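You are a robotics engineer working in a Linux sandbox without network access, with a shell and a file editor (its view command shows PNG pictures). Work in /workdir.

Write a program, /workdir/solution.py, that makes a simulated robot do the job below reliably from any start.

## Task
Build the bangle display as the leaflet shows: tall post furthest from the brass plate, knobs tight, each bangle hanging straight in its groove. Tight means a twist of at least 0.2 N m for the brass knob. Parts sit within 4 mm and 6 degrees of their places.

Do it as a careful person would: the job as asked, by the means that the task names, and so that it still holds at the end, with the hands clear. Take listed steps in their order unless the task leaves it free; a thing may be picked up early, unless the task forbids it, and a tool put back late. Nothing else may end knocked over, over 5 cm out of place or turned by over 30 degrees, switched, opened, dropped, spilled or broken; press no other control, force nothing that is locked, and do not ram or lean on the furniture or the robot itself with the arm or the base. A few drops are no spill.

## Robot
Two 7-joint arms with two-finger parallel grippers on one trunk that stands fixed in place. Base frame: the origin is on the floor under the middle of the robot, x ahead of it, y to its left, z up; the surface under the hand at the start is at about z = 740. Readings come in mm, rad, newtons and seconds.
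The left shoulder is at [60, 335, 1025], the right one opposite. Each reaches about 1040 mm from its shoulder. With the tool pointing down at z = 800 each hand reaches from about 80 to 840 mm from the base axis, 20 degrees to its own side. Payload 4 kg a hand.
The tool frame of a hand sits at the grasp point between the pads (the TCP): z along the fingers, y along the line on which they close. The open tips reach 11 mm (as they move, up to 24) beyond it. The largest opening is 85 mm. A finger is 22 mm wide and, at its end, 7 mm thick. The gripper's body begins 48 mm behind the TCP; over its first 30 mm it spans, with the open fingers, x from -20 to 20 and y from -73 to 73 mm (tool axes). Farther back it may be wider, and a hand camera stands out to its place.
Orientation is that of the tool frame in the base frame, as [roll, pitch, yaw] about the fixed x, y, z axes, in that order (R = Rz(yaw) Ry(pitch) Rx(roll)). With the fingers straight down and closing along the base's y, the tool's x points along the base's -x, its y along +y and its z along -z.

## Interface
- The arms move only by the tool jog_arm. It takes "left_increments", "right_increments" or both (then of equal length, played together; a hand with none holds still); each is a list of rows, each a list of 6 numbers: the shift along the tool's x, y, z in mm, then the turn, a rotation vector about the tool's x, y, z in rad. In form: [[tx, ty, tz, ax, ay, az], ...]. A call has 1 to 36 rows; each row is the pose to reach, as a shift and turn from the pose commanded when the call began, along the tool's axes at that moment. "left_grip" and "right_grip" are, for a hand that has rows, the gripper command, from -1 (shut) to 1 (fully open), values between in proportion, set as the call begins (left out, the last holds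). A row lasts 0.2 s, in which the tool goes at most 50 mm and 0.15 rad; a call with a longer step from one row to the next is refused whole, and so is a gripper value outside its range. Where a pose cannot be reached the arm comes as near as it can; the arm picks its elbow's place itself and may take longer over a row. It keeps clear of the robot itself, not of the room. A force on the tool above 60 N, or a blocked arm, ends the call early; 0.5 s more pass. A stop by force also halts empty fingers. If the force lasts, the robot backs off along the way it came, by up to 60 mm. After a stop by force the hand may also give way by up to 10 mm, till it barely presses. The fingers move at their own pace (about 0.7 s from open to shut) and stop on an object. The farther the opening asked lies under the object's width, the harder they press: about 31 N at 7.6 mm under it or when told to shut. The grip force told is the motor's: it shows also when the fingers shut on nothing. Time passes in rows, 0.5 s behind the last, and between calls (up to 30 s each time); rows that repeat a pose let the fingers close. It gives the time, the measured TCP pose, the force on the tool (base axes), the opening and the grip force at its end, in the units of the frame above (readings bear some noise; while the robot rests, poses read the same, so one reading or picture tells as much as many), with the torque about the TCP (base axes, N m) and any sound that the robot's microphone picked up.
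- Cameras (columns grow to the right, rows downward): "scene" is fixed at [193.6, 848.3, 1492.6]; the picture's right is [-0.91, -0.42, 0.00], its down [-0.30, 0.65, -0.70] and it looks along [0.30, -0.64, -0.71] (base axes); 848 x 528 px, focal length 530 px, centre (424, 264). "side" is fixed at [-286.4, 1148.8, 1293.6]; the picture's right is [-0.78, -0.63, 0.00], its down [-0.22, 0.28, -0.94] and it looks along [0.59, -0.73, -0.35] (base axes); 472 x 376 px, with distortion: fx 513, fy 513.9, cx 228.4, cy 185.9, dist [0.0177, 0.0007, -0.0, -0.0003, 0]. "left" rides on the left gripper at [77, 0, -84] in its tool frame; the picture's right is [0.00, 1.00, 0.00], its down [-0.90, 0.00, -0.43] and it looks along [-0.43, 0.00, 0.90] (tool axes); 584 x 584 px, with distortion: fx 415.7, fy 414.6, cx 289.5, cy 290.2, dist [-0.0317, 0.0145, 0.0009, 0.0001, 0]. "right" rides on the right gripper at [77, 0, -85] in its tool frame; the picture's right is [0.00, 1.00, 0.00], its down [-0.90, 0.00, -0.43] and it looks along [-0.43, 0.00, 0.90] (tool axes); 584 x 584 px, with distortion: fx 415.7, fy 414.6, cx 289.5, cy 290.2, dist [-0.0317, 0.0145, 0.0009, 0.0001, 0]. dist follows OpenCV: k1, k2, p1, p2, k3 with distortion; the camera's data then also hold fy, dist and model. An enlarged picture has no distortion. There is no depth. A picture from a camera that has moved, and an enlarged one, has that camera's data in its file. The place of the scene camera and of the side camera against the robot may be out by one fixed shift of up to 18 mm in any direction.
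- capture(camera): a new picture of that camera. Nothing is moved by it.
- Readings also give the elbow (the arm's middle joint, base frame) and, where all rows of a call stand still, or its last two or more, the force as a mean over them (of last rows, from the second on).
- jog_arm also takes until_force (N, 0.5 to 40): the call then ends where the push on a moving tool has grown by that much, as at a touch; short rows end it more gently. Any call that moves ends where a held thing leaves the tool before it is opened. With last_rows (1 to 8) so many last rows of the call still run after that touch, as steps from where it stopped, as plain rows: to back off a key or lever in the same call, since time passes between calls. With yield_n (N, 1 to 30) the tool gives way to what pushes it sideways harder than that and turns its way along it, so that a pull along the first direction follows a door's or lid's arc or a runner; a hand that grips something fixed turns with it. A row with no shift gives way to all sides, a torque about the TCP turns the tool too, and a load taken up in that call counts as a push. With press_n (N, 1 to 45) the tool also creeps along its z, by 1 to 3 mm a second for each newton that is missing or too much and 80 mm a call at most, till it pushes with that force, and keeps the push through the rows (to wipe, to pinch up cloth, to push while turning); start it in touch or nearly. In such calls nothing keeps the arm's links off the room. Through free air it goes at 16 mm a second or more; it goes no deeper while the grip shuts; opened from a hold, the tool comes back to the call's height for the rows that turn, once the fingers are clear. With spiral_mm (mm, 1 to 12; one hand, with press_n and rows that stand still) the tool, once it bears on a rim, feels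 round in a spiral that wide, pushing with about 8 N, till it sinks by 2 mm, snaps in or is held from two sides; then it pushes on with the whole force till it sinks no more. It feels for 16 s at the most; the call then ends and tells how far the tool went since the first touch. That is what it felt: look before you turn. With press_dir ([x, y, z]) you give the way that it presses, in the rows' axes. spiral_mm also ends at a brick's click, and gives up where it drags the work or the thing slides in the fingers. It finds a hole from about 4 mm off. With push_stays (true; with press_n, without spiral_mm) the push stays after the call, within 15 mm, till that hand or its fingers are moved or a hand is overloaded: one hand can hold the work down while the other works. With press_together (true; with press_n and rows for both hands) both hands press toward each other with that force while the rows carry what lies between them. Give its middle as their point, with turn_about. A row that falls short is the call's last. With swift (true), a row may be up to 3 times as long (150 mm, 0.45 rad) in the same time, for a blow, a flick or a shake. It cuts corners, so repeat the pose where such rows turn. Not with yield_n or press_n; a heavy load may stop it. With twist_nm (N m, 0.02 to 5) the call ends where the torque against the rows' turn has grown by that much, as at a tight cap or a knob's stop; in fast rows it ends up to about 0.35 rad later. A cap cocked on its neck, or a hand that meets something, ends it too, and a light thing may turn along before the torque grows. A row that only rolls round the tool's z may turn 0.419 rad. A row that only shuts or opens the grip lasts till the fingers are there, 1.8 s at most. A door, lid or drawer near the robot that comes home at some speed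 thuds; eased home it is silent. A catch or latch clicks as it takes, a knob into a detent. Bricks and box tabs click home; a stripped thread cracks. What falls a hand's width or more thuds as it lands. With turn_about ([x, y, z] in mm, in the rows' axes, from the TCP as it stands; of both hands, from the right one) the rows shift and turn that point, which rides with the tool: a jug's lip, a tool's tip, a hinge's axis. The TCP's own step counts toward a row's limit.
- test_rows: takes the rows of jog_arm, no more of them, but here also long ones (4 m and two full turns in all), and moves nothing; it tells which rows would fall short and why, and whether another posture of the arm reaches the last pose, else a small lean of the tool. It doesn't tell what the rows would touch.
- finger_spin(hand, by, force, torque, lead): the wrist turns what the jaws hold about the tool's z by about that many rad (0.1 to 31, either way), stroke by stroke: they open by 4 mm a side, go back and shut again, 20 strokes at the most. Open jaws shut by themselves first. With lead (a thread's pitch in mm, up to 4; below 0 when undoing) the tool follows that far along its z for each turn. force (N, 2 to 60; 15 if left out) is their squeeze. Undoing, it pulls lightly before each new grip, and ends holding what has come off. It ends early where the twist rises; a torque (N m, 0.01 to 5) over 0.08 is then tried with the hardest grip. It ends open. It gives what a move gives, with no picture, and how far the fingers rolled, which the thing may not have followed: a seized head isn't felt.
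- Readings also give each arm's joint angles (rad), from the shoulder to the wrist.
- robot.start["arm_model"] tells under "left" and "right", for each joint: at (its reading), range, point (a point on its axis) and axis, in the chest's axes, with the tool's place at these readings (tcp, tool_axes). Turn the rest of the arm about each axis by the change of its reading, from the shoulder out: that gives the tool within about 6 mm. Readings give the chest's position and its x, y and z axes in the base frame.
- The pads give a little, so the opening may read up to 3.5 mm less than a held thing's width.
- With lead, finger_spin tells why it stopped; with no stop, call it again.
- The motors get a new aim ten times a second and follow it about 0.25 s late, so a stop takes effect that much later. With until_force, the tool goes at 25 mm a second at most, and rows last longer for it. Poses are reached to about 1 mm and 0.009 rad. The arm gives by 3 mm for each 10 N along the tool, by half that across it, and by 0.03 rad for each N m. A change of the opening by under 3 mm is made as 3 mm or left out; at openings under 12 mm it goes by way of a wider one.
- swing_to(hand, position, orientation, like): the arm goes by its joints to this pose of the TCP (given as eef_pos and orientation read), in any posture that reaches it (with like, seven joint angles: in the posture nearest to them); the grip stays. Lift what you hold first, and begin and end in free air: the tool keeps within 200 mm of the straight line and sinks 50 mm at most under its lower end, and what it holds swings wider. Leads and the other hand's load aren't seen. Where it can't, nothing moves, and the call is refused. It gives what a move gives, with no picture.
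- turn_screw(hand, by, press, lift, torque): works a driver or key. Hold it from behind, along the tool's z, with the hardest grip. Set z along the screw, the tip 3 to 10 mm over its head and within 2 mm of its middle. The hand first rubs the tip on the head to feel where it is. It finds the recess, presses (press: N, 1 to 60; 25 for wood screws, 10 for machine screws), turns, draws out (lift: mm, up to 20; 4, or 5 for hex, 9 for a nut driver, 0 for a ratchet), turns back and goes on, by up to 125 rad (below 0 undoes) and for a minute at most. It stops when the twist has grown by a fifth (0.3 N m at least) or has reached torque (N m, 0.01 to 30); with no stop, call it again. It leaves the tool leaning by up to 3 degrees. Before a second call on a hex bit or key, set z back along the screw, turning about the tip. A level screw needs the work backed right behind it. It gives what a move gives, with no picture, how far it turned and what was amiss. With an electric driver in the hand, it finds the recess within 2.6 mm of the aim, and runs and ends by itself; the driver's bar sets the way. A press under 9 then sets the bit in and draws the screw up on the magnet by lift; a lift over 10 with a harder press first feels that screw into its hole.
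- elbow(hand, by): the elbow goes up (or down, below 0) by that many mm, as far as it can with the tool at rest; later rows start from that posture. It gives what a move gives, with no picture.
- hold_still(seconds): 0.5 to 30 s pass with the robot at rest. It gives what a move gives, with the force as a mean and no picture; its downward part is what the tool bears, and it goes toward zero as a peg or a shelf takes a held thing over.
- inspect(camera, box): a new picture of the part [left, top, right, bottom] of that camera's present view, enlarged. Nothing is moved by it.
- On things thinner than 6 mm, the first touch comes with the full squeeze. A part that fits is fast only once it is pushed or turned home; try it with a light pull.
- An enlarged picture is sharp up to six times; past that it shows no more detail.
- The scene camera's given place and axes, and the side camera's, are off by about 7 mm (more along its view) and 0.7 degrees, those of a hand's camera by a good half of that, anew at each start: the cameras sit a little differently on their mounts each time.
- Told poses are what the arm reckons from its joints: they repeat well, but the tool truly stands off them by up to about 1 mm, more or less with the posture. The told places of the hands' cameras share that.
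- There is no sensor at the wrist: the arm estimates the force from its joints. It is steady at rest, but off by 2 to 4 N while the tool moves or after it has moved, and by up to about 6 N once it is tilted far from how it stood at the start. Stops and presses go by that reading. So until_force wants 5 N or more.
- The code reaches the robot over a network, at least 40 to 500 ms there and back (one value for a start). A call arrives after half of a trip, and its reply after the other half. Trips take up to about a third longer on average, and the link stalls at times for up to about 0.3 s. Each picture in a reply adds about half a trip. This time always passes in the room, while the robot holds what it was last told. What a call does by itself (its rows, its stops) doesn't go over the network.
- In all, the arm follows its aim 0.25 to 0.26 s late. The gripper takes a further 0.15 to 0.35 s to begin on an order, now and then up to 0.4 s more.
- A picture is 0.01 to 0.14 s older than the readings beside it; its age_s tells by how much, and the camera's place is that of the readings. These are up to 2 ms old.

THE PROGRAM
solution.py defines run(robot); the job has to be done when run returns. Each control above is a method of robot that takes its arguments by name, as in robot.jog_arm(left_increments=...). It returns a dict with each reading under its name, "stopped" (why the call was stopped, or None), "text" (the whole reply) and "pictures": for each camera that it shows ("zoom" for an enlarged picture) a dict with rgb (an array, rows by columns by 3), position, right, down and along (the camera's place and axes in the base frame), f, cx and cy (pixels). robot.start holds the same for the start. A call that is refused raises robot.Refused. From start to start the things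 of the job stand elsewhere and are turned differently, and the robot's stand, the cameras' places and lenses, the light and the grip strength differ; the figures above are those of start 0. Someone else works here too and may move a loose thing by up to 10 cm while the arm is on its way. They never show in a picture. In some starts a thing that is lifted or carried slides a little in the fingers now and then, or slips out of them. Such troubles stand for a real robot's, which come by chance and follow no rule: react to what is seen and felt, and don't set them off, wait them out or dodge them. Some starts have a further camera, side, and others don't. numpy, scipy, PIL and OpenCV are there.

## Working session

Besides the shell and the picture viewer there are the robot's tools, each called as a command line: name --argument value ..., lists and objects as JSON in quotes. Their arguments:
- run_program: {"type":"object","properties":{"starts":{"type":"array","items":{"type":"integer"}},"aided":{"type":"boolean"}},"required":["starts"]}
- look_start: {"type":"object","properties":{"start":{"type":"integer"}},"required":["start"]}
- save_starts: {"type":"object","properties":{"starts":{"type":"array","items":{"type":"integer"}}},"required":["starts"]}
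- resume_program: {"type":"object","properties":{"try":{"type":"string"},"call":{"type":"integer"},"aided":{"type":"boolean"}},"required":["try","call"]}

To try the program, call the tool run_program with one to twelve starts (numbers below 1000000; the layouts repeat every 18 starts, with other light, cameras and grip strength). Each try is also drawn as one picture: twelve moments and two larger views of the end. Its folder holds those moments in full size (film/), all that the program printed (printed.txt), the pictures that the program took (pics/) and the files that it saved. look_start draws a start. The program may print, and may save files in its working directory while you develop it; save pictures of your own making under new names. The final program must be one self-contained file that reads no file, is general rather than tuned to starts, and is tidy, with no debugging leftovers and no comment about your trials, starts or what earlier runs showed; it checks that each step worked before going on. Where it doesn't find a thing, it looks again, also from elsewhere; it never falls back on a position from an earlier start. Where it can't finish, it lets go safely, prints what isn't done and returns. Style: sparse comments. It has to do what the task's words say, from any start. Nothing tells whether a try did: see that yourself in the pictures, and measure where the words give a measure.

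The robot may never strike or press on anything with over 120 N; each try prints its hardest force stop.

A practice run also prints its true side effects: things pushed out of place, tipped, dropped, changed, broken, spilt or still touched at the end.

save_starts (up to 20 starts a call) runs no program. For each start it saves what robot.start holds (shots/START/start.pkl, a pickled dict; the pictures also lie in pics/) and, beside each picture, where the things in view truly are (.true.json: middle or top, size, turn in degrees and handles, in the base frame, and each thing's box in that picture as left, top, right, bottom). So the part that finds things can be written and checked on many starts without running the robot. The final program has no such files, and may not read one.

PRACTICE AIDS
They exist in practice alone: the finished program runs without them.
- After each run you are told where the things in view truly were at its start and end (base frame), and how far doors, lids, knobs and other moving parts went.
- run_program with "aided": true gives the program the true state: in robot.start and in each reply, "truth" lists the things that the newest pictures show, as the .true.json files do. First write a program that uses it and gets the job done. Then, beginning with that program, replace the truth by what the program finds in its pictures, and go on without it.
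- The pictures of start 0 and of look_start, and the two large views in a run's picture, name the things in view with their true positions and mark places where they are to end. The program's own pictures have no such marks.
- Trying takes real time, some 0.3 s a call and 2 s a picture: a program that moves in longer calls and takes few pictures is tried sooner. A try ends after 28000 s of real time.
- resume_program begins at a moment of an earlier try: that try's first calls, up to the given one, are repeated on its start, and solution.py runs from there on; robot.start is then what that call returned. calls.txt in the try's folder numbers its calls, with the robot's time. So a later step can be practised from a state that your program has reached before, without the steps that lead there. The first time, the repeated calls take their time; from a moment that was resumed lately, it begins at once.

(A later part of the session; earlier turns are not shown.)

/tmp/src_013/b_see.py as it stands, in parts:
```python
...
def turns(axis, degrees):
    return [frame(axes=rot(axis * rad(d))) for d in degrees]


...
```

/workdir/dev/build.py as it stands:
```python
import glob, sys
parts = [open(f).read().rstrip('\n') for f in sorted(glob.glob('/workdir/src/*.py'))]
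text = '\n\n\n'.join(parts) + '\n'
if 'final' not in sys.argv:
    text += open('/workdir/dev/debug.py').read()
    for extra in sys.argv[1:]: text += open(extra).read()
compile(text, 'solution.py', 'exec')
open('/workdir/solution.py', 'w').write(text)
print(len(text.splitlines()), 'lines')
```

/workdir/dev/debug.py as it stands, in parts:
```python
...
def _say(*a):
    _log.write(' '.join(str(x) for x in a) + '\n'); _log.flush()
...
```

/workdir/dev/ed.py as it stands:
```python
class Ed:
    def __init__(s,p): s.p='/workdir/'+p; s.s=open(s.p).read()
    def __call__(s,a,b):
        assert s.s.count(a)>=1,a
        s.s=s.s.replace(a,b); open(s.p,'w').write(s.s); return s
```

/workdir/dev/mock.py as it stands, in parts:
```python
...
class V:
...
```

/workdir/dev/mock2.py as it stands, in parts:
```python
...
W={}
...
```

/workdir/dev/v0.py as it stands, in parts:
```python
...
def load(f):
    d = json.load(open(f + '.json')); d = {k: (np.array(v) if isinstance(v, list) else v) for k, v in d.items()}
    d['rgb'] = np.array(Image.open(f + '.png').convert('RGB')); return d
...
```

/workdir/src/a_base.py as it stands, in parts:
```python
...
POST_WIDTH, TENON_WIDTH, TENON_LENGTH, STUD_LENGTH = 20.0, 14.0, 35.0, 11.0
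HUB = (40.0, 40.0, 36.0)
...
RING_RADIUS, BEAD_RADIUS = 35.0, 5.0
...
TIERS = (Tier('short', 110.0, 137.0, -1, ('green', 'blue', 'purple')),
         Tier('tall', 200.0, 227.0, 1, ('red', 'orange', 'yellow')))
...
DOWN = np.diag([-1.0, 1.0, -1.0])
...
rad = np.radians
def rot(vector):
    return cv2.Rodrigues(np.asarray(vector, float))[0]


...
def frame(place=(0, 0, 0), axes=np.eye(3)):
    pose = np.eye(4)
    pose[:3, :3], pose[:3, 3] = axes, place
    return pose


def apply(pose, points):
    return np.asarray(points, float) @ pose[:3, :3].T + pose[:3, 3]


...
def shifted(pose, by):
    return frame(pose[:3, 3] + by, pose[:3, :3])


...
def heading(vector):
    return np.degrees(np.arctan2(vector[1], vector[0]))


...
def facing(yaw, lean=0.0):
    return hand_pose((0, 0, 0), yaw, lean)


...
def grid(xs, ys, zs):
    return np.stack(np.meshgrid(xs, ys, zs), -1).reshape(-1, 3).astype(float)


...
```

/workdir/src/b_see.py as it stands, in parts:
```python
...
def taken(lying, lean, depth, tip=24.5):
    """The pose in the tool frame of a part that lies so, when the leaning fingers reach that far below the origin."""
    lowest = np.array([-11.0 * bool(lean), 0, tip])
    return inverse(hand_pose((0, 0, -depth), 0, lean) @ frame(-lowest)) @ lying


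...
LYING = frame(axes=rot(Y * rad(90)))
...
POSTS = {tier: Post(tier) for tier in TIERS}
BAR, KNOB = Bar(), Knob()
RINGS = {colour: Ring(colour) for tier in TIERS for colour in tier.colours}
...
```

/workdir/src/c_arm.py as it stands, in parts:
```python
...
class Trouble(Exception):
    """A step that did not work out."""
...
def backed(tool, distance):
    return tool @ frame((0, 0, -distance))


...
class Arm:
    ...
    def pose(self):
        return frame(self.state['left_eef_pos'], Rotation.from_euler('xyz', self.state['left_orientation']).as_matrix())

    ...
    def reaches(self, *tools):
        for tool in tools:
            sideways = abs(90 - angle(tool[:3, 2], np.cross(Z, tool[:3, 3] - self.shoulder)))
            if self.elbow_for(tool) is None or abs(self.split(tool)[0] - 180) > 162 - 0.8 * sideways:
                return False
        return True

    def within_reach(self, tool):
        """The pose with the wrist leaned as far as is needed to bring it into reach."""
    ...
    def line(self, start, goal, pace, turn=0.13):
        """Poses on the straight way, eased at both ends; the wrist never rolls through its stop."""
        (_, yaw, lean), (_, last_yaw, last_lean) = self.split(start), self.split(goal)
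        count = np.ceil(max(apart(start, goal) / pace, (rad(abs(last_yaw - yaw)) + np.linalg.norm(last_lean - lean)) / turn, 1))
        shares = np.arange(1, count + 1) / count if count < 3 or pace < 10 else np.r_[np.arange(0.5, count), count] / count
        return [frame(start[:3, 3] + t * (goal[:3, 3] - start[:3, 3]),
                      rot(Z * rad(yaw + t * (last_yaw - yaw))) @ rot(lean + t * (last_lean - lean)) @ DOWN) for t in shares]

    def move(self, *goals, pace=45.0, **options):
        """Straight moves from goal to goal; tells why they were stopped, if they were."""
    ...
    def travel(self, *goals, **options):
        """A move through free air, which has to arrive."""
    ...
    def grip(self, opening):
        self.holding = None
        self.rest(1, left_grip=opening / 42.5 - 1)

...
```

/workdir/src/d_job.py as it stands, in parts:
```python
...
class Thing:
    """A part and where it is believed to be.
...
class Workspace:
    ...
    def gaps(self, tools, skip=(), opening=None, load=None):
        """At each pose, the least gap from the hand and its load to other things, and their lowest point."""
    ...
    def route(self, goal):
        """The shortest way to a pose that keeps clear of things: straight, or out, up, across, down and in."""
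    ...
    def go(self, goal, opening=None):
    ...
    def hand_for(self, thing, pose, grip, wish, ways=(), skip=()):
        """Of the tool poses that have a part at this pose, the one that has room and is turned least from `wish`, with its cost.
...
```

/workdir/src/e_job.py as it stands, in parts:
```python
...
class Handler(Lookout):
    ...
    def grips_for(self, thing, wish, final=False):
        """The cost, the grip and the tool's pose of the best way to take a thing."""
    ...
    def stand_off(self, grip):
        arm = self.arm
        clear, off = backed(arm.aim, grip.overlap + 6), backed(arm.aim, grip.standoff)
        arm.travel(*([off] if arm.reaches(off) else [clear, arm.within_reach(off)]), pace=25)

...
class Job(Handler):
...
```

```bash
cd /workdir/dev; python3 - <<'E'
from ed import Ed
Ed('dev/mock2.py')("Thing(part,W['pose'],[V(s.arm.pose)])","Thing(part,W['pose'],stray=True)")("if t.views else","if t.stray else")
Ed('dev/e_drop3.py')("if thing.views: return","if thing.stray: return")
E
(timeout 550 python3 mock2.py short side ring > /tmp/mk_a.txt 2>&1 &) ; timeout 560 python3 mock2.py tall inv bar > /tmp/mk_b.txt 2>&1; sleep 5; cat /tmp/mk_a.txt /tmp/mk_b.txt
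```

```text
tall ok[3,d,1] ok[1] ok[3,d,1] ok[11,d,1] ok[3,d,1] ok[1] ok[3,d,1] ok[3,d,1] ok[1] ok[3,d,1] ok[1] ok[2,d,1] ok[14,d,1] ok[2,d,1] ok[10,d,1] ok[3,d,1] ok[5,d,1] ok[3,d,1] ok[3,d,1] ok[1] ok[3,d,1] ok[1] ok[3,d,1] ok[1] ok[3,d,1] ok[3,d,1] ok[3,d,1]
   inv 0 [344.4 483. ] 59 own / the short knob: there is no room to put the knob down / the short knob: there is no room to put the knob down / the short knob: there is no room to put the knob down / the short knob: there is no room to put the knob down / 
   inv 0 [350.6 413.3] 318 own / the short knob: there is no room to put the knob down / the short knob: there is no room to put the knob down / the short knob: there is no room to put the knob down / the short knob: there is no room to put the knob down / 
   inv 0 [321.6 421.6] 335 own / the short knob: there is no room to put the knob down / the short knob: there is no room to put the knob down / the short knob: there is no room to put the knob down / the short knob: there is no room to put the knob down / 
   inv 2 [504.7 307.2] 243  the knob cannot be brought into a good grip / the tall knob: the knob cannot be brought into a good grip / the tall knob: the knob cannot be brought into a good grip / the tall knob: the knob cannot be brought into a good grip / 
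   slow inv 24.913872003555298
   inv 2 [378.2 276.5] 270 ob down / the tall knob: there is no room to put the knob down / the tall knob: there is no room to put the knob down / the tall knob: there is no room to put the knob down / the tall knob: there is no room to put the knob down / 
   inv 2 [283.7 356.8] 269  the knob cannot be brought into a good grip / the tall knob: the knob cannot be brought into a good grip / the tall knob: the knob cannot be brought into a good grip / the tall knob: the knob cannot be brought into a good grip / 
   slow inv 22.746584177017212
   inv 4 [343.  242.5] 118 e knob cannot be brought into a good grip / the short knob: the knob cannot be brought into a good grip / the short knob: the knob cannot be brought into a good grip / the short knob: the knob cannot be brought into a good grip / 
   slow inv 25.70473051071167
   inv 4 [491.1 423.4] 175 own / the short knob: there is no room to put the knob down / the short knob: there is no room to put the knob down / the short knob: there is no room to put the knob down / the short knob: there is no room to put the knob down / 
   inv 4 [374.5 462.1] 153 own / the short knob: there is no room to put the knob down / the short knob: there is no room to put the knob down / the short knob: there is no room to put the knob down / the short knob: there is no room to put the knob down / 
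   inv 6 [625.7 377.2] 180 ob down / the tall knob: there is no room to put the knob down / the tall knob: there is no room to put the knob down / the tall knob: there is no room to put the knob down / the tall knob: there is no room to put the knob down / 
   inv 6 [591.7 447.4] 218 ob down / the tall knob: there is no room to put the knob down / the tall knob: there is no room to put the knob down / the tall knob: there is no room to put the knob down / the tall knob: there is no room to put the knob down / 
   inv 6 [746.4 533. ] 298 ob down / the tall knob: there is no room to put the knob down / the tall knob: there is no room to put the knob down / the tall knob: there is no room to put the knob down / the tall knob: there is no room to put the knob down / 
   inv 8 [594.4 416.3] 243 own / the short knob: there is no room to put the knob down / the short knob: there is no room to put the knob down / the short knob: there is no room to put the knob down / the short knob: there is no room to put the knob down / 
   inv 8 [534.  324.8] 181 own / the short knob: there is no room to put the knob down / the short knob: there is no room to put the knob down / the short knob: there is no room to put the knob down / the short knob: there is no room to put the knob down / 
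   inv 8 [395.8 190.2] 272 own / the short knob: there is no room to put the knob down / the short knob: there is no room to put the knob down / the short knob: there is no room to put the knob down / the short knob: there is no room to put the knob down / 
   inv 10 [396.1 498.5] 229 ob down / the tall knob: there is no room to put the knob down / the tall knob: there is no room to put the knob down / the tall knob: there is no room to put the knob down / the tall knob: there is no room to put the knob down / 
   inv 10 [446.2 328.2] 26 ob down / the tall knob: there is no room to put the knob down / the tall knob: there is no room to put the knob down / the tall knob: there is no room to put the knob down / the tall knob: there is no room to put the knob down / 
   inv 10 [367.3 287.6] 300 ob down / the tall knob: there is no room to put the knob down / the tall knob: there is no room to put the knob down / the tall knob: there is no room to put the knob down / the tall knob: there is no room to put the knob down / 
   inv 12 [484.9 344.3] 84 own / the short knob: there is no room to put the knob down / the short knob: there is no room to put the knob down / the short knob: there is no room to put the knob down / the short knob: there is no room to put the knob down / 
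   inv 12 [529.4 306.3] 329 own / the short knob: there is no room to put the knob down / the short knob: there is no room to put the knob down / the short knob: there is no room to put the knob down / the short knob: there is no room to put the knob down / 
   inv 12 [554.4 477.8] 299 own / the short knob: there is no room to put the knob down / the short knob: there is no room to put the knob down / the short knob: there is no room to put the knob down / the short knob: there is no room to put the knob down / 
   inv 14 [506.  341.5] 141  the knob cannot be brought into a good grip / the tall knob: the knob cannot be brought into a good grip / the tall knob: the knob cannot be brought into a good grip / the tall knob: the knob cannot be brought into a good grip / 
   slow inv 22.604727745056152
   inv 14 [394.7 315.8] 121  the knob cannot be brought into a good grip / the tall knob: the knob cannot be brought into a good grip / the tall knob: the knob cannot be brought into a good grip / the tall knob: the knob cannot be brought into a good grip / 
   slow inv 23.509994983673096
   inv 14 [448.5 326.5] 138  the knob cannot be brought into a good grip / the tall knob: the knob cannot be brought into a good grip / the tall knob: the knob cannot be brought into a good grip / the tall knob: the knob cannot be brought into a good grip / 
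   slow inv 23.439401149749756
   inv 16 [330.4 272.2] 342 e knob cannot be brought into a good grip / the short knob: the knob cannot be brought into a good grip / the short knob: the knob cannot be brought into a good grip / the short knob: the knob cannot be brought into a good grip / 
   slow inv 22.9504132270813
   inv 16 [327.5 307.9] 30 e knob cannot be brought into a good grip / the short knob: the knob cannot be brought into a good grip / the short knob: the knob cannot be brought into a good grip / the short knob: the knob cannot be brought into a good grip / 
   slow inv 22.748661279678345
   inv 16 [446.1 365.5] 326 own / the short knob: there is no room to put the knob down / the short knob: there is no room to put the knob down / the short knob: there is no room to put the knob down / the short knob: there is no room to put the knob down / 
inv FAIL[6] FAIL[6] FAIL[6] FAIL[4,d,10,d,10,d,10,d,10,d,10,d,10,d,10,d,10,d,10,d,10,d,10,d,10,d,10,d,10,d,10,d,10,d,10,d,10,d,10] FAIL[6] FAIL[4,d,10,d,10,d,10,d,10,d,10,d,10,d,10,d,10,d,10,d,10,d,10,d,10,d,10,d,10,d,10,d,10,d,10,d,10,d,10] FAIL[4,d,2,d,2,d,2,d,2,d,2,d,2,d,2,d,2,d,2,d,2,d,2,d,2,d,2,d,2,d,2,d,2,d,2,d,2,d,2] FAIL[6] FAIL[6] FAIL[6] FAIL[6] FAIL[6] FAIL[6] FAIL[6] FAIL[6] FAIL[6] FAIL[6] FAIL[6] FAIL[6] FAIL[6] FAIL[6] FAIL[4,d,7,d,7,d,7,d,7,d,7,d,7,d,7,d,7,d,7,d,7,d,7,d,7,d,7,d,7,d,7,d,7,d,7,d,7,d,7] FAIL[4,d,7,d,7,d,7,d,7,d,7,d,7,d,7,d,7,d,7,d,7,d,7,d,7,d,7,d,7,d,7,d,7,d,7,d,7,d,7] FAIL[4,d,7,d,7,d,7,d,7,d,7,d,7,d,7,d,7,d,7,d,7,d,7,d,7,d,7,d,7,d,7,d,7,d,7,d,7,d,7] FAIL[4,d,10,d,10,d,10,d,10,d,10,d,10,d,10,d,10,d,10,d,10,d,10,d,10,d,10,d,10,d,10,d,10,d,10,d,10,d,10] FAIL[4,d,10,d,10,d,10,d,10,d,10,d,10,d,10,d,10,d,10,d,10,d,10,d,10,d,10,d,10,d,10,d,10,d,10,d,10,d,10] FAIL[6]
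bar ok[1,d,0] ok[1,d,0] ok[1,d,0] ok[1,d,0] ok[1,d,0] ok[1,d,0] ok[1,d,0] ok[1,d,0] ok[1,d,0] ok[1,d,0] ok[1,d,0] ok[1,d,0] ok[1,d,0] ok[1,d,0] ok[1,d,0] ok[1,d,0] ok[1,d,0] ok[1,d,0] ok[1,d,0] ok[1,d,0] ok[1,d,0] ok[1,d,0] ok[1,d,0] ok[1,d,0] ok[1,d,0] ok[1,d,0] ok[1,d,0]
```

```bash
sleep 120; cut -c1-260 /tmp/mk_a.txt; ps aux | grep mock2 | head -3
```

```text
agent     6470  0.0  0.0   7696  3172 ?        S    14:36   0:00 timeout 550 python3 mock2.py short side ring
agent     6497  0.0  0.0   4320  2652 ?        S    14:43   0:00 grep mock2
```

```bash
sleep 125; cut -c1-260 /tmp/mk_a.txt; ps aux | grep mock2 | head -3
```

```text
   short 0 [298.3 382.5] 147 rought into a good grip / the short post: the short post cannot be brought into a good grip / the short post: the short post cannot be brought into a good grip / the short post: the short post cannot be brought into a good grip / 
short FAIL[6,d,11,d,11,d,11,d,11,d,11,d,11,d,11,d,11,d,11,d,11,d,11,d,11,d,11,d,11,d,11,d,11,d,11,d,11,d,11] ok[1] ok[1] ok[6,d,11,d,1] ok[6,d,11,d,1] ok[5,d,1] ok[4,d,1] ok[5,d,1] ok[18,d,1] ok[1] ok[1] ok[5,d,1] ok[4,d,1] ok[5,d,1] ok[5,d,1] ok[4,d,1] ok[6,d
   side 0 [522.2 450.4] 159 e knob cannot be brought into a good grip / the short knob: the knob cannot be brought into a good grip / the short knob: the knob cannot be brought into a good grip / the short knob: the knob cannot be brought into a good grip / 
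   slow side 25.054434537887573
   side 0 [386.5 441.4] 243 e knob cannot be brought into a good grip / the short knob: the knob cannot be brought into a good grip / the short knob: the knob cannot be brought into a good grip / the short knob: the knob cannot be brought into a good grip / 
   slow side 23.682558298110962
   side 2 [317.2 368.2] 154  the knob cannot be brought into a good grip / the tall knob: the knob cannot be brought into a good grip / the tall knob: the knob cannot be brought into a good grip / the tall knob: the knob cannot be brought into a good grip / 
   slow side 23.13866138458252
   side 2 [294.5 539.7] 300  the knob cannot be brought into a good grip / the tall knob: the knob cannot be brought into a good grip / the tall knob: the knob cannot be brought into a good grip / the tall knob: the knob cannot be brought into a good grip / 
   slow side 22.960641622543335
   side 4 [297.8 351.7] 221 e knob cannot be brought into a good grip / the short knob: the knob cannot be brought into a good grip / the short knob: the knob cannot be brought into a good grip / the short knob: the knob cannot be brought into a good grip / 
   slow side 24.778683185577393
   side 4 [350.  494.5] 108 e knob cannot be brought into a good grip / the short knob: the knob cannot be brought into a good grip / the short knob: the knob cannot be brought into a good grip / the short knob: the knob cannot be brought into a good grip / 
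   slow side 27.8283371925354
   side 6 [703.8 385.8] 103  the knob cannot be brought into a good grip / the tall knob: the knob cannot be brought into a good grip / the tall knob: the knob cannot be brought into a good grip / the tall knob: the knob cannot be brought into a good grip / 
   slow side 23.52742028236389
   side 6 [741.1 524.4] 100  the knob cannot be brought into a good grip / the tall knob: the knob cannot be brought into a good grip / the tall knob: the knob cannot be brought into a good grip / the tall knob: the knob cannot be brought into a good grip / 
   slow side 23.310822010040283
   side 6 [675.1 315.8] 195 804.5] / the tall knob: there is no clear way for the hand /    from [ 675.1  245.4 1054.4] [98.3 90. ] to [677.  316.2 827.5] [196.8 195. ] True [  45.4   -2.7 1030.8  804.5] / the tall knob: there is no clear way for the hand / 
   side 8 [418.8 307.6] 141 e knob cannot be brought into a good grip / the short knob: the knob cannot be brought into a good grip / the short knob: the knob cannot be brought into a good grip / the short knob: the knob cannot be brought into a good grip / 
   slow side 20.96976661682129
   side 10 [478.9 492.3] 202  the knob cannot be brought into a good grip / the tall knob: the knob cannot be brought into a good grip / the tall knob: the knob cannot be brought into a good grip / the tall knob: the knob cannot be brought into a good grip / 
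   slow side 21.32803249359131
   side 12 [617.2 265. ] 330 e knob cannot be brought into a good grip / the short knob: the knob cannot be brought into a good grip / the short knob: the knob cannot be brought into a good grip / the short knob: the knob cannot be brought into a good grip / 
   slow side 23.587788581848145
   side 12 [421.5 415.2] 130 e knob cannot be brought into a good grip / the short knob: the knob cannot be brought into a good grip / the short knob: the knob cannot be brought into a good grip / the short knob: the knob cannot be brought into a good grip / 
   slow side 23.73808240890503
   side 14 [329.4 465.3] 275  the knob cannot be brought into a good grip / the tall knob: the knob cannot be brought into a good grip / the tall knob: the knob cannot be brought into a good grip / the tall knob: the knob cannot be brought into a good grip / 
   slow side 25.25532102584839
   side 14 [454.1 467.8] 98  the knob cannot be brought into a good grip / the tall knob: the knob cannot be brought into a good grip / the tall knob: the knob cannot be brought into a good grip / the tall knob: the knob cannot be brought into a good grip / 
   slow side 25.318090200424194
side ok[3,d,0] FAIL[2,d,2,d,2,d,2,d,2,d,2,d,2,d,2,d,2,d,2,d,2,d,2,d,2,d,2,d,2,d,2,d,2,d,2,d,2,d,2] FAIL[8,d,8,d,8,d,8,d,8,d,8,d,8,d,8,d,8,d,8,d,8,d,8,d,8,d,8,d,8,d,8,d,8,d,8,d,8,d,8] FAIL[2,d,2,d,2,d,2,d,2,d,2,d,2,d,2,d,2,d,2,d,2,d,2,d,2,d,2,d,2,d,2,d,2,d,2,d,
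ring ok[1] ok[1] ok[1] ok[1] ok[1] ok[1] ok[2,d,1] ok[] ok[1] ok[] ok[1] ok[1] ok[1] ok[1] ok[1] ok[1] ok[1] ok[2,d,1] ok[1] ok[1] ok[1] ok[1] ok[1] ok[1] ok[1] ok[2,d,1] ok[1]
agent     6517  0.0  0.0   4320  2648 ?        S    14:45   0:00 grep mock2
```

```bash
cd /workdir/dev; python3 - <<'E'
from ed import Ed
b=Ed('src/b_see.py')
b("lowest = np.array([-11.0 * bool(lean), 0, tip])","lowest = np.array([-11.0 * np.sign(lean), 0, tip])")
b("""# over it, how much short of that still holds, from how far it is looked at, and whether it can be fitted so.
Grip = namedtuple('Grip', 'held width opening overlap spare standoff final')""",
"""# over it, how much short of that still holds, from how far it is looked at, and how often it has to be put down and
# taken anew before it can be fitted.
Grip = namedtuple('Grip', 'held width opening overlap spare standoff regrips')""")
b("lays: how it is best put down.","lays: how it is let go, and then lies.")
b("""        self.lays = [frame(Z * POST_WIDTH / 2) @ LYING @ middle, np.eye(4)]""","""        self.lays = [(lay, lay) for lay in (frame(Z * POST_WIDTH / 2) @ LYING @ middle, np.eye(4))]""")
b("TENON_WIDTH, 36.0, 44.0, 8.0, 66.0, True)","TENON_WIDTH, 36.0, 44.0, 8.0, 66.0, 0)")
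b("POST_WIDTH, 33.0, 32.0, 6.0, 70.0, True)","POST_WIDTH, 33.0, 32.0, 6.0, 70.0, 0)")
b("POST_WIDTH, 33.0, 26.0, 6.0, 70.0, False)","POST_WIDTH, 33.0, 26.0, 6.0, 70.0, 1)")
b("""    lays = [frame(Z * HUB[2] / 2)] + [frame(Z * 26) @ turn for turn in turns(X, [34])]""","""    lays = [(lay, frame(Z * HUB[2] / 2)) for lay in (frame(Z * HUB[2] / 2), frame(Z * 26, rot(X * rad(34))))]""")
b("17.0, 110.0, True)","17.0, 110.0, 0)")
b("8.0, 110.0, False)","8.0, 110.0, 1)")
b("""    lays = [frame(Z * 11) @ tilt @ frame(-Z * 9) for tilt in turns(Y, (0, 15, 35, 90))]
    grips = [Grip(frame((0, 0, 26), DOWN), 25.0, 38.0, 20.0, 3.0, 60.0, True)]
    grips += [Grip(taken(frame(axes=rot(Y * rad(tilt))) @ frame(-Z * 7), lean, 10), 25.0, 36.0, 28.0, 6.0, 60.0, False)
              for tilt, lean in ((90, 35), (90, 0), (-90, 0), (180, 45), (-90, 35), (180, 0))]
    grips += [Grip(taken(turn @ LYING @ frame(-Z * 10), lean, 10), 22.5, 36.0, 28.0, 6.0, 60.0, False)
              for lean in (0, 35) for turn in turns(Z, (45, 90, 135, -45, -90, -135))]
""","""    lays = [[frame(Z * z) @ tilt @ frame(-Z * 9) for tilt in turns(Y, tilts)]
            for z, tilts in ((9, (0, 0)), (12, (20, 0)), (13, (35, 0)), (13, (90, 90)), (13, (125, 90)), (11, (180, 180)))]
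    grips = [Grip(frame((0, 0, 26), DOWN), 25.0, 38.0, 20.0, 3.0, 60.0, 0)]
    grips += [Grip(taken(frame(axes=rot(Y * rad(tilt))) @ frame(-Z * 7), lean, 10), 25.0, 36.0, 28.0, 6.0, 60.0, regrips)
              for tilt, lean, regrips in ((90, 35, 1), (-90, -25, 1), (-90, 0, 1), (90, 0, 2), (-90, 35, 2), (180, 45, 2), (180, 0, 3))]
    grips += [Grip(taken(turn @ LYING @ frame(-Z * 10), lean, 10), 22.5, 36.0, 28.0, 6.0, 60.0, 2)
              for lean in (0, 35) for turn in turns(Z, (45, 90, 135, -45, -90, -135))]
""")
b("""    lays = [frame(Z * BEAD_RADIUS) @ LYING, frame(Z * (RING_RADIUS + BEAD_RADIUS))]""","""    lays = [(lay, frame(Z * BEAD_RADIUS) @ LYING) for lay in (frame(Z * BEAD_RADIUS) @ LYING, frame(Z * (RING_RADIUS + BEAD_RADIUS)))]""")
b("13.0, 2.0, 50.0, True)] + [","13.0, 2.0, 50.0, 0)] + [")
b("""70.0, bool(lean)) for lean in (50, 0)]""","""70.0, regrips)
        for lean, regrips in ((50, 0), (0, 1))]""")
e=Ed('src/e_job.py')
e("def grips_for(self, thing, wish, final=False):","def grips_for(self, thing, wish, regrips=np.inf):")
e("            if grip.final or not final:\n","            if grip.regrips <= regrips:\n")
e("150 * (not grip.final) + 4 * rank","300 * grip.regrips + 4 * rank")
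e("""        for _ in range(4):
            if self.load and (self.load.part is not part or not self.grip.final):""","""        for _ in range(5):
            if self.load and (self.load.part is not part or self.grip.regrips):""")
e("            if self.grip.final:\n","            if not self.grip.regrips:\n")
e("""        least, best = np.inf, None
        for spot in list(apply(self.plinth, grid((-90, 90), (-35, 35), [0]))) + self.tray[:2]:
            for yaw in range(0, 360, 20):
                poses = [flat(spot, yaw) @ lay for lay in part.lays]
                cost, tool = min(((cost + 300 * rank, tool) for rank, (cost, tool) in enumerate(
                    self.hand_for(thing, pose, self.grip, facing(180), [50 * Z]) for pose in poses)), key=lambda option: option[0])
                if cost < least and self.gaps([shifted(tool, 8 * Z)])[0][0] > 3:
                    cost += min(self.grips_for(Thing(part, poses[0], stray=True), facing(180), final=True)[0], 1000)
                    if cost < least:
                        least, best = cost, tool
        if best is None:
            raise Trouble(f'there is no room to put the {part.kind} down')
""","""        spots = list(apply(self.plinth, grid((-90, 90), (-35, 35), [0]))) + self.tray[:2]
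        least, best = np.inf, None
        for rank, (lay, rest) in enumerate(part.lays):
            for spot in (flat(spot, yaw) for spot in spots for yaw in range(0, 360, 20)):
                cost, tool = self.hand_for(thing, spot @ lay, self.grip, facing(180), [50 * Z])
                cost += 200 * rank
                if cost < least and self.gaps([shifted(tool, 8 * Z)])[0][0] > 3:
                    lying = Thing(part, spot @ rest, stray=True)
                    cost += min(self.grips_for(lying, facing(180), max(self.grip.regrips - 1, 0))[0], 2000)
                    if cost < least:
                        least, best = cost, tool
        if best is None:
            raise Trouble(f'there is no room to put the {part.kind} down')
        self.balked.append(best)
""")
Ed('dev/mock2.py')(".get(kind,part.lays[0])",".get(kind,part.lays[0][0])")("    if part is KNOB and pose[2,2]>.7: return frame(apply(pose,part.centre)-11*Z)\n","    if part is KNOB and pose[2,2]>.7: return frame(apply(pose,part.centre)-11*Z)\n    if part is KNOB and pose[2,2]>-.8: return flat(apply(pose,part.centre),heading(pose[:3,2]))@LYING@frame(-9*Z)\n")("for n in range(0,18,2):","for n in range(0,18,3):")("[-230:])","[-130:],flush=True)")("' '.join(out))","' '.join(out),flush=True)")
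E
grep -n "\.final" ../src/*.py debug.py
(timeout 550 python3 mock2.py side short ring > /tmp/mk_a.txt 2>&1 &) ; timeout 560 python3 mock2.py inv tall bar > /tmp/mk_b.txt 2>&1; sleep 5; cut -c1-400 /tmp/mk_a.txt /tmp/mk_b.txt
```

```text
   side 9 [561.7 405.2] 271 0. ] to [561.5 407.2 827.5] [82.9 91.1] True [  51.6   -1.3 1030.8  804.5] / the short knob: there is no clear way for the hand / 
side ok[3,d,0] ok[3,d,0] ok[1,d,0] ok[1,d,0] ok[9,d,1,d,0] ok[1,d,0] ok[3,d,0] ok[3,d,0] ok[3,d,0] ok[1,d,0] FAIL[] ok[2,d,0] ok[3,d,0] ok[1,d,0] ok[16,d,2,d,0] ok[1,d,0] ok[2,d,0] ok[3,d,0]
short ok[1] ok[6,d,1] ok[4,d,1] ok[5,d,1] ok[1] ok[3,d,1] ok[18,d,1] ok[1] ok[1] ok[5,d,1] ok[6,d,1] ok[5,d,1] ok[4,d,1] ok[6,d,1] ok[30,d,1] ok[5,d,1] ok[6,d,1] ok[6,d,1]
ring ok[] ok[1] ok[1] ok[1] ok[1] ok[1] ok[] ok[1] ok[] ok[1] ok[1] ok[1] ok[1] ok[1] ok[] ok[1] ok[1] ok[1]
inv ok[6,d,1,d,0] ok[6,d,1,d,0] ok[6,d,1,d,0] ok[6,d,1,d,0] ok[6,d,1,d,0] ok[6,d,1,d,0] ok[6,d,1,d,0] ok[6,d,1,d,0] ok[6,d,1,d,0] ok[6,d,1,d,0] ok[6,d,1,d,0] ok[6,d,1,d,0] ok[6,d,1,d,0] ok[6,d,1,d,0] ok[6,d,1,d,0] ok[6,d,1,d,0] ok[6,d,1,d,0] ok[6,d,1,d,0]
tall ok[1] ok[2,d,1] ok[51,d,1] ok[1] ok[42,d,1] ok[1] ok[1] ok[28,d,1] ok[3,d,1] ok[3,d,1] ok[1] ok[2,d,1] ok[26,d,1] ok[3,d,1] ok[3,d,1] ok[51,d,1] ok[1] ok[1]
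bar ok[1,d,0] ok[1,d,0] ok[1,d,0] ok[1,d,0] ok[1,d,0] ok[1,d,0] ok[1,d,0] ok[1,d,0] ok[1,d,0] ok[1,d,0] ok[1,d,0] ok[1,d,0] ok[1,d,0] ok[1,d,0] ok[1,d,0] ok[1,d,0] ok[1,d,0] ok[1,d,0]
```

```bash
cd /workdir/dev; python3 - <<'E'
from ed import Ed
e=Ed('src/e_job.py')
e("""            self.go(arm.within_reach(backed(tool, grip.standoff)), grip.opening)
            if thing.stray:""","""            try:
                self.go(arm.within_reach(backed(tool, grip.standoff)), grip.opening)
            except Trouble:
                self.balked.append(tool)
                raise
            if thing.stray:""")
E
cat > e_drop4.py <<'E'


# induced drops on the real carrying ways
_go, _plan = Job.go, {}
def _gone(self, goal, opening=None):
    arm = self.arm
    if not self.load or self.grip.regrips or _plan.get('down'): return _go(self, goal, opening)
    part = self.load.part
    if 'rng' not in _plan:
        rng = _plan['rng'] = np.random.default_rng(int(self.plinth[0, 3] * 1000))
        _plan.update({POSTS[TIERS[rng.integers(2)]]: 2, BAR: 1, KNOB: 2, RINGS['green']: 1, RINGS['red']: 1})
    rng = _plan['rng']
    if _plan.get(part, 0) <= 0: return _go(self, goal, opening)
    _plan[part] -= 1
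    stops = [arm.aim] + self.route(goal)
    path = [(k, tool) for k, (a, b) in enumerate(zip(stops, stops[1:])) for tool in arm.line(a, b, 10)]
    at = int(len(path) * rng.uniform(0, 0.85) ** 1.5)
    k, tool = path[at]
    arm.travel(*stops[1:k + 1], tool)
    if part is KNOB and rng.uniform() < 0.7:
        for up in range(0, 200, 20):
            tilted = shifted(tool, Z * up) @ frame(axes=rot(Y * rad(rng.choice((-1, 1)) * rng.uniform(55, 75))))
            way = arm.line(shifted(tool, Z * up), tilted, 10)
            if arm.reaches(tilted) and self.gaps(way)[0].min() > 10 and self.gaps(way)[1].min() > 795:
                arm.travel(shifted(tool, Z * up), tilted); break
        arm.holding = None; arm.grip(50)
    else:
        arm.holding = None
        on = [t for j, t in path[at:at + 9] if j == k][-1]
        arm.move(on, left_grip=min(self.grip.opening + 8, 85) / 42.5 - 1)
    _say('DROPPED', part.kind, tool[:3, 3])
    raise Trouble('induced drop')
Job.go = _gone
_down = Job.put_down
def _downed(self):
    _plan['down'] = True
    try: _down(self)
    finally: _plan['down'] = False
Job.put_down = _downed
_steps = Job.steps
Job.steps = lambda self: [s for s in list(_steps(self))[:13] if s.slot[-1] != 'straight']
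Job.spin = lambda self, knob: None
Job.tighten = lambda self, tier: self.stand_off(KNOB.grips[0])
TRIES = 8
E
cd ..; python3 dev/build.py dev/e_drop4.py; cp -r src /tmp/src_017; cd dev; timeout 200 python3 mock.py 0 3
```

```text
2008 lines
0 The display is built.
   robot 767s cpu 5s [ 282.8 -208.2  776.5] [ 545.2  554.  1159.8]
3 The display is built.
   robot 776s cpu 5s [ 313.9 -266.   776.5] [ 629.1  528.  1140. ]
```

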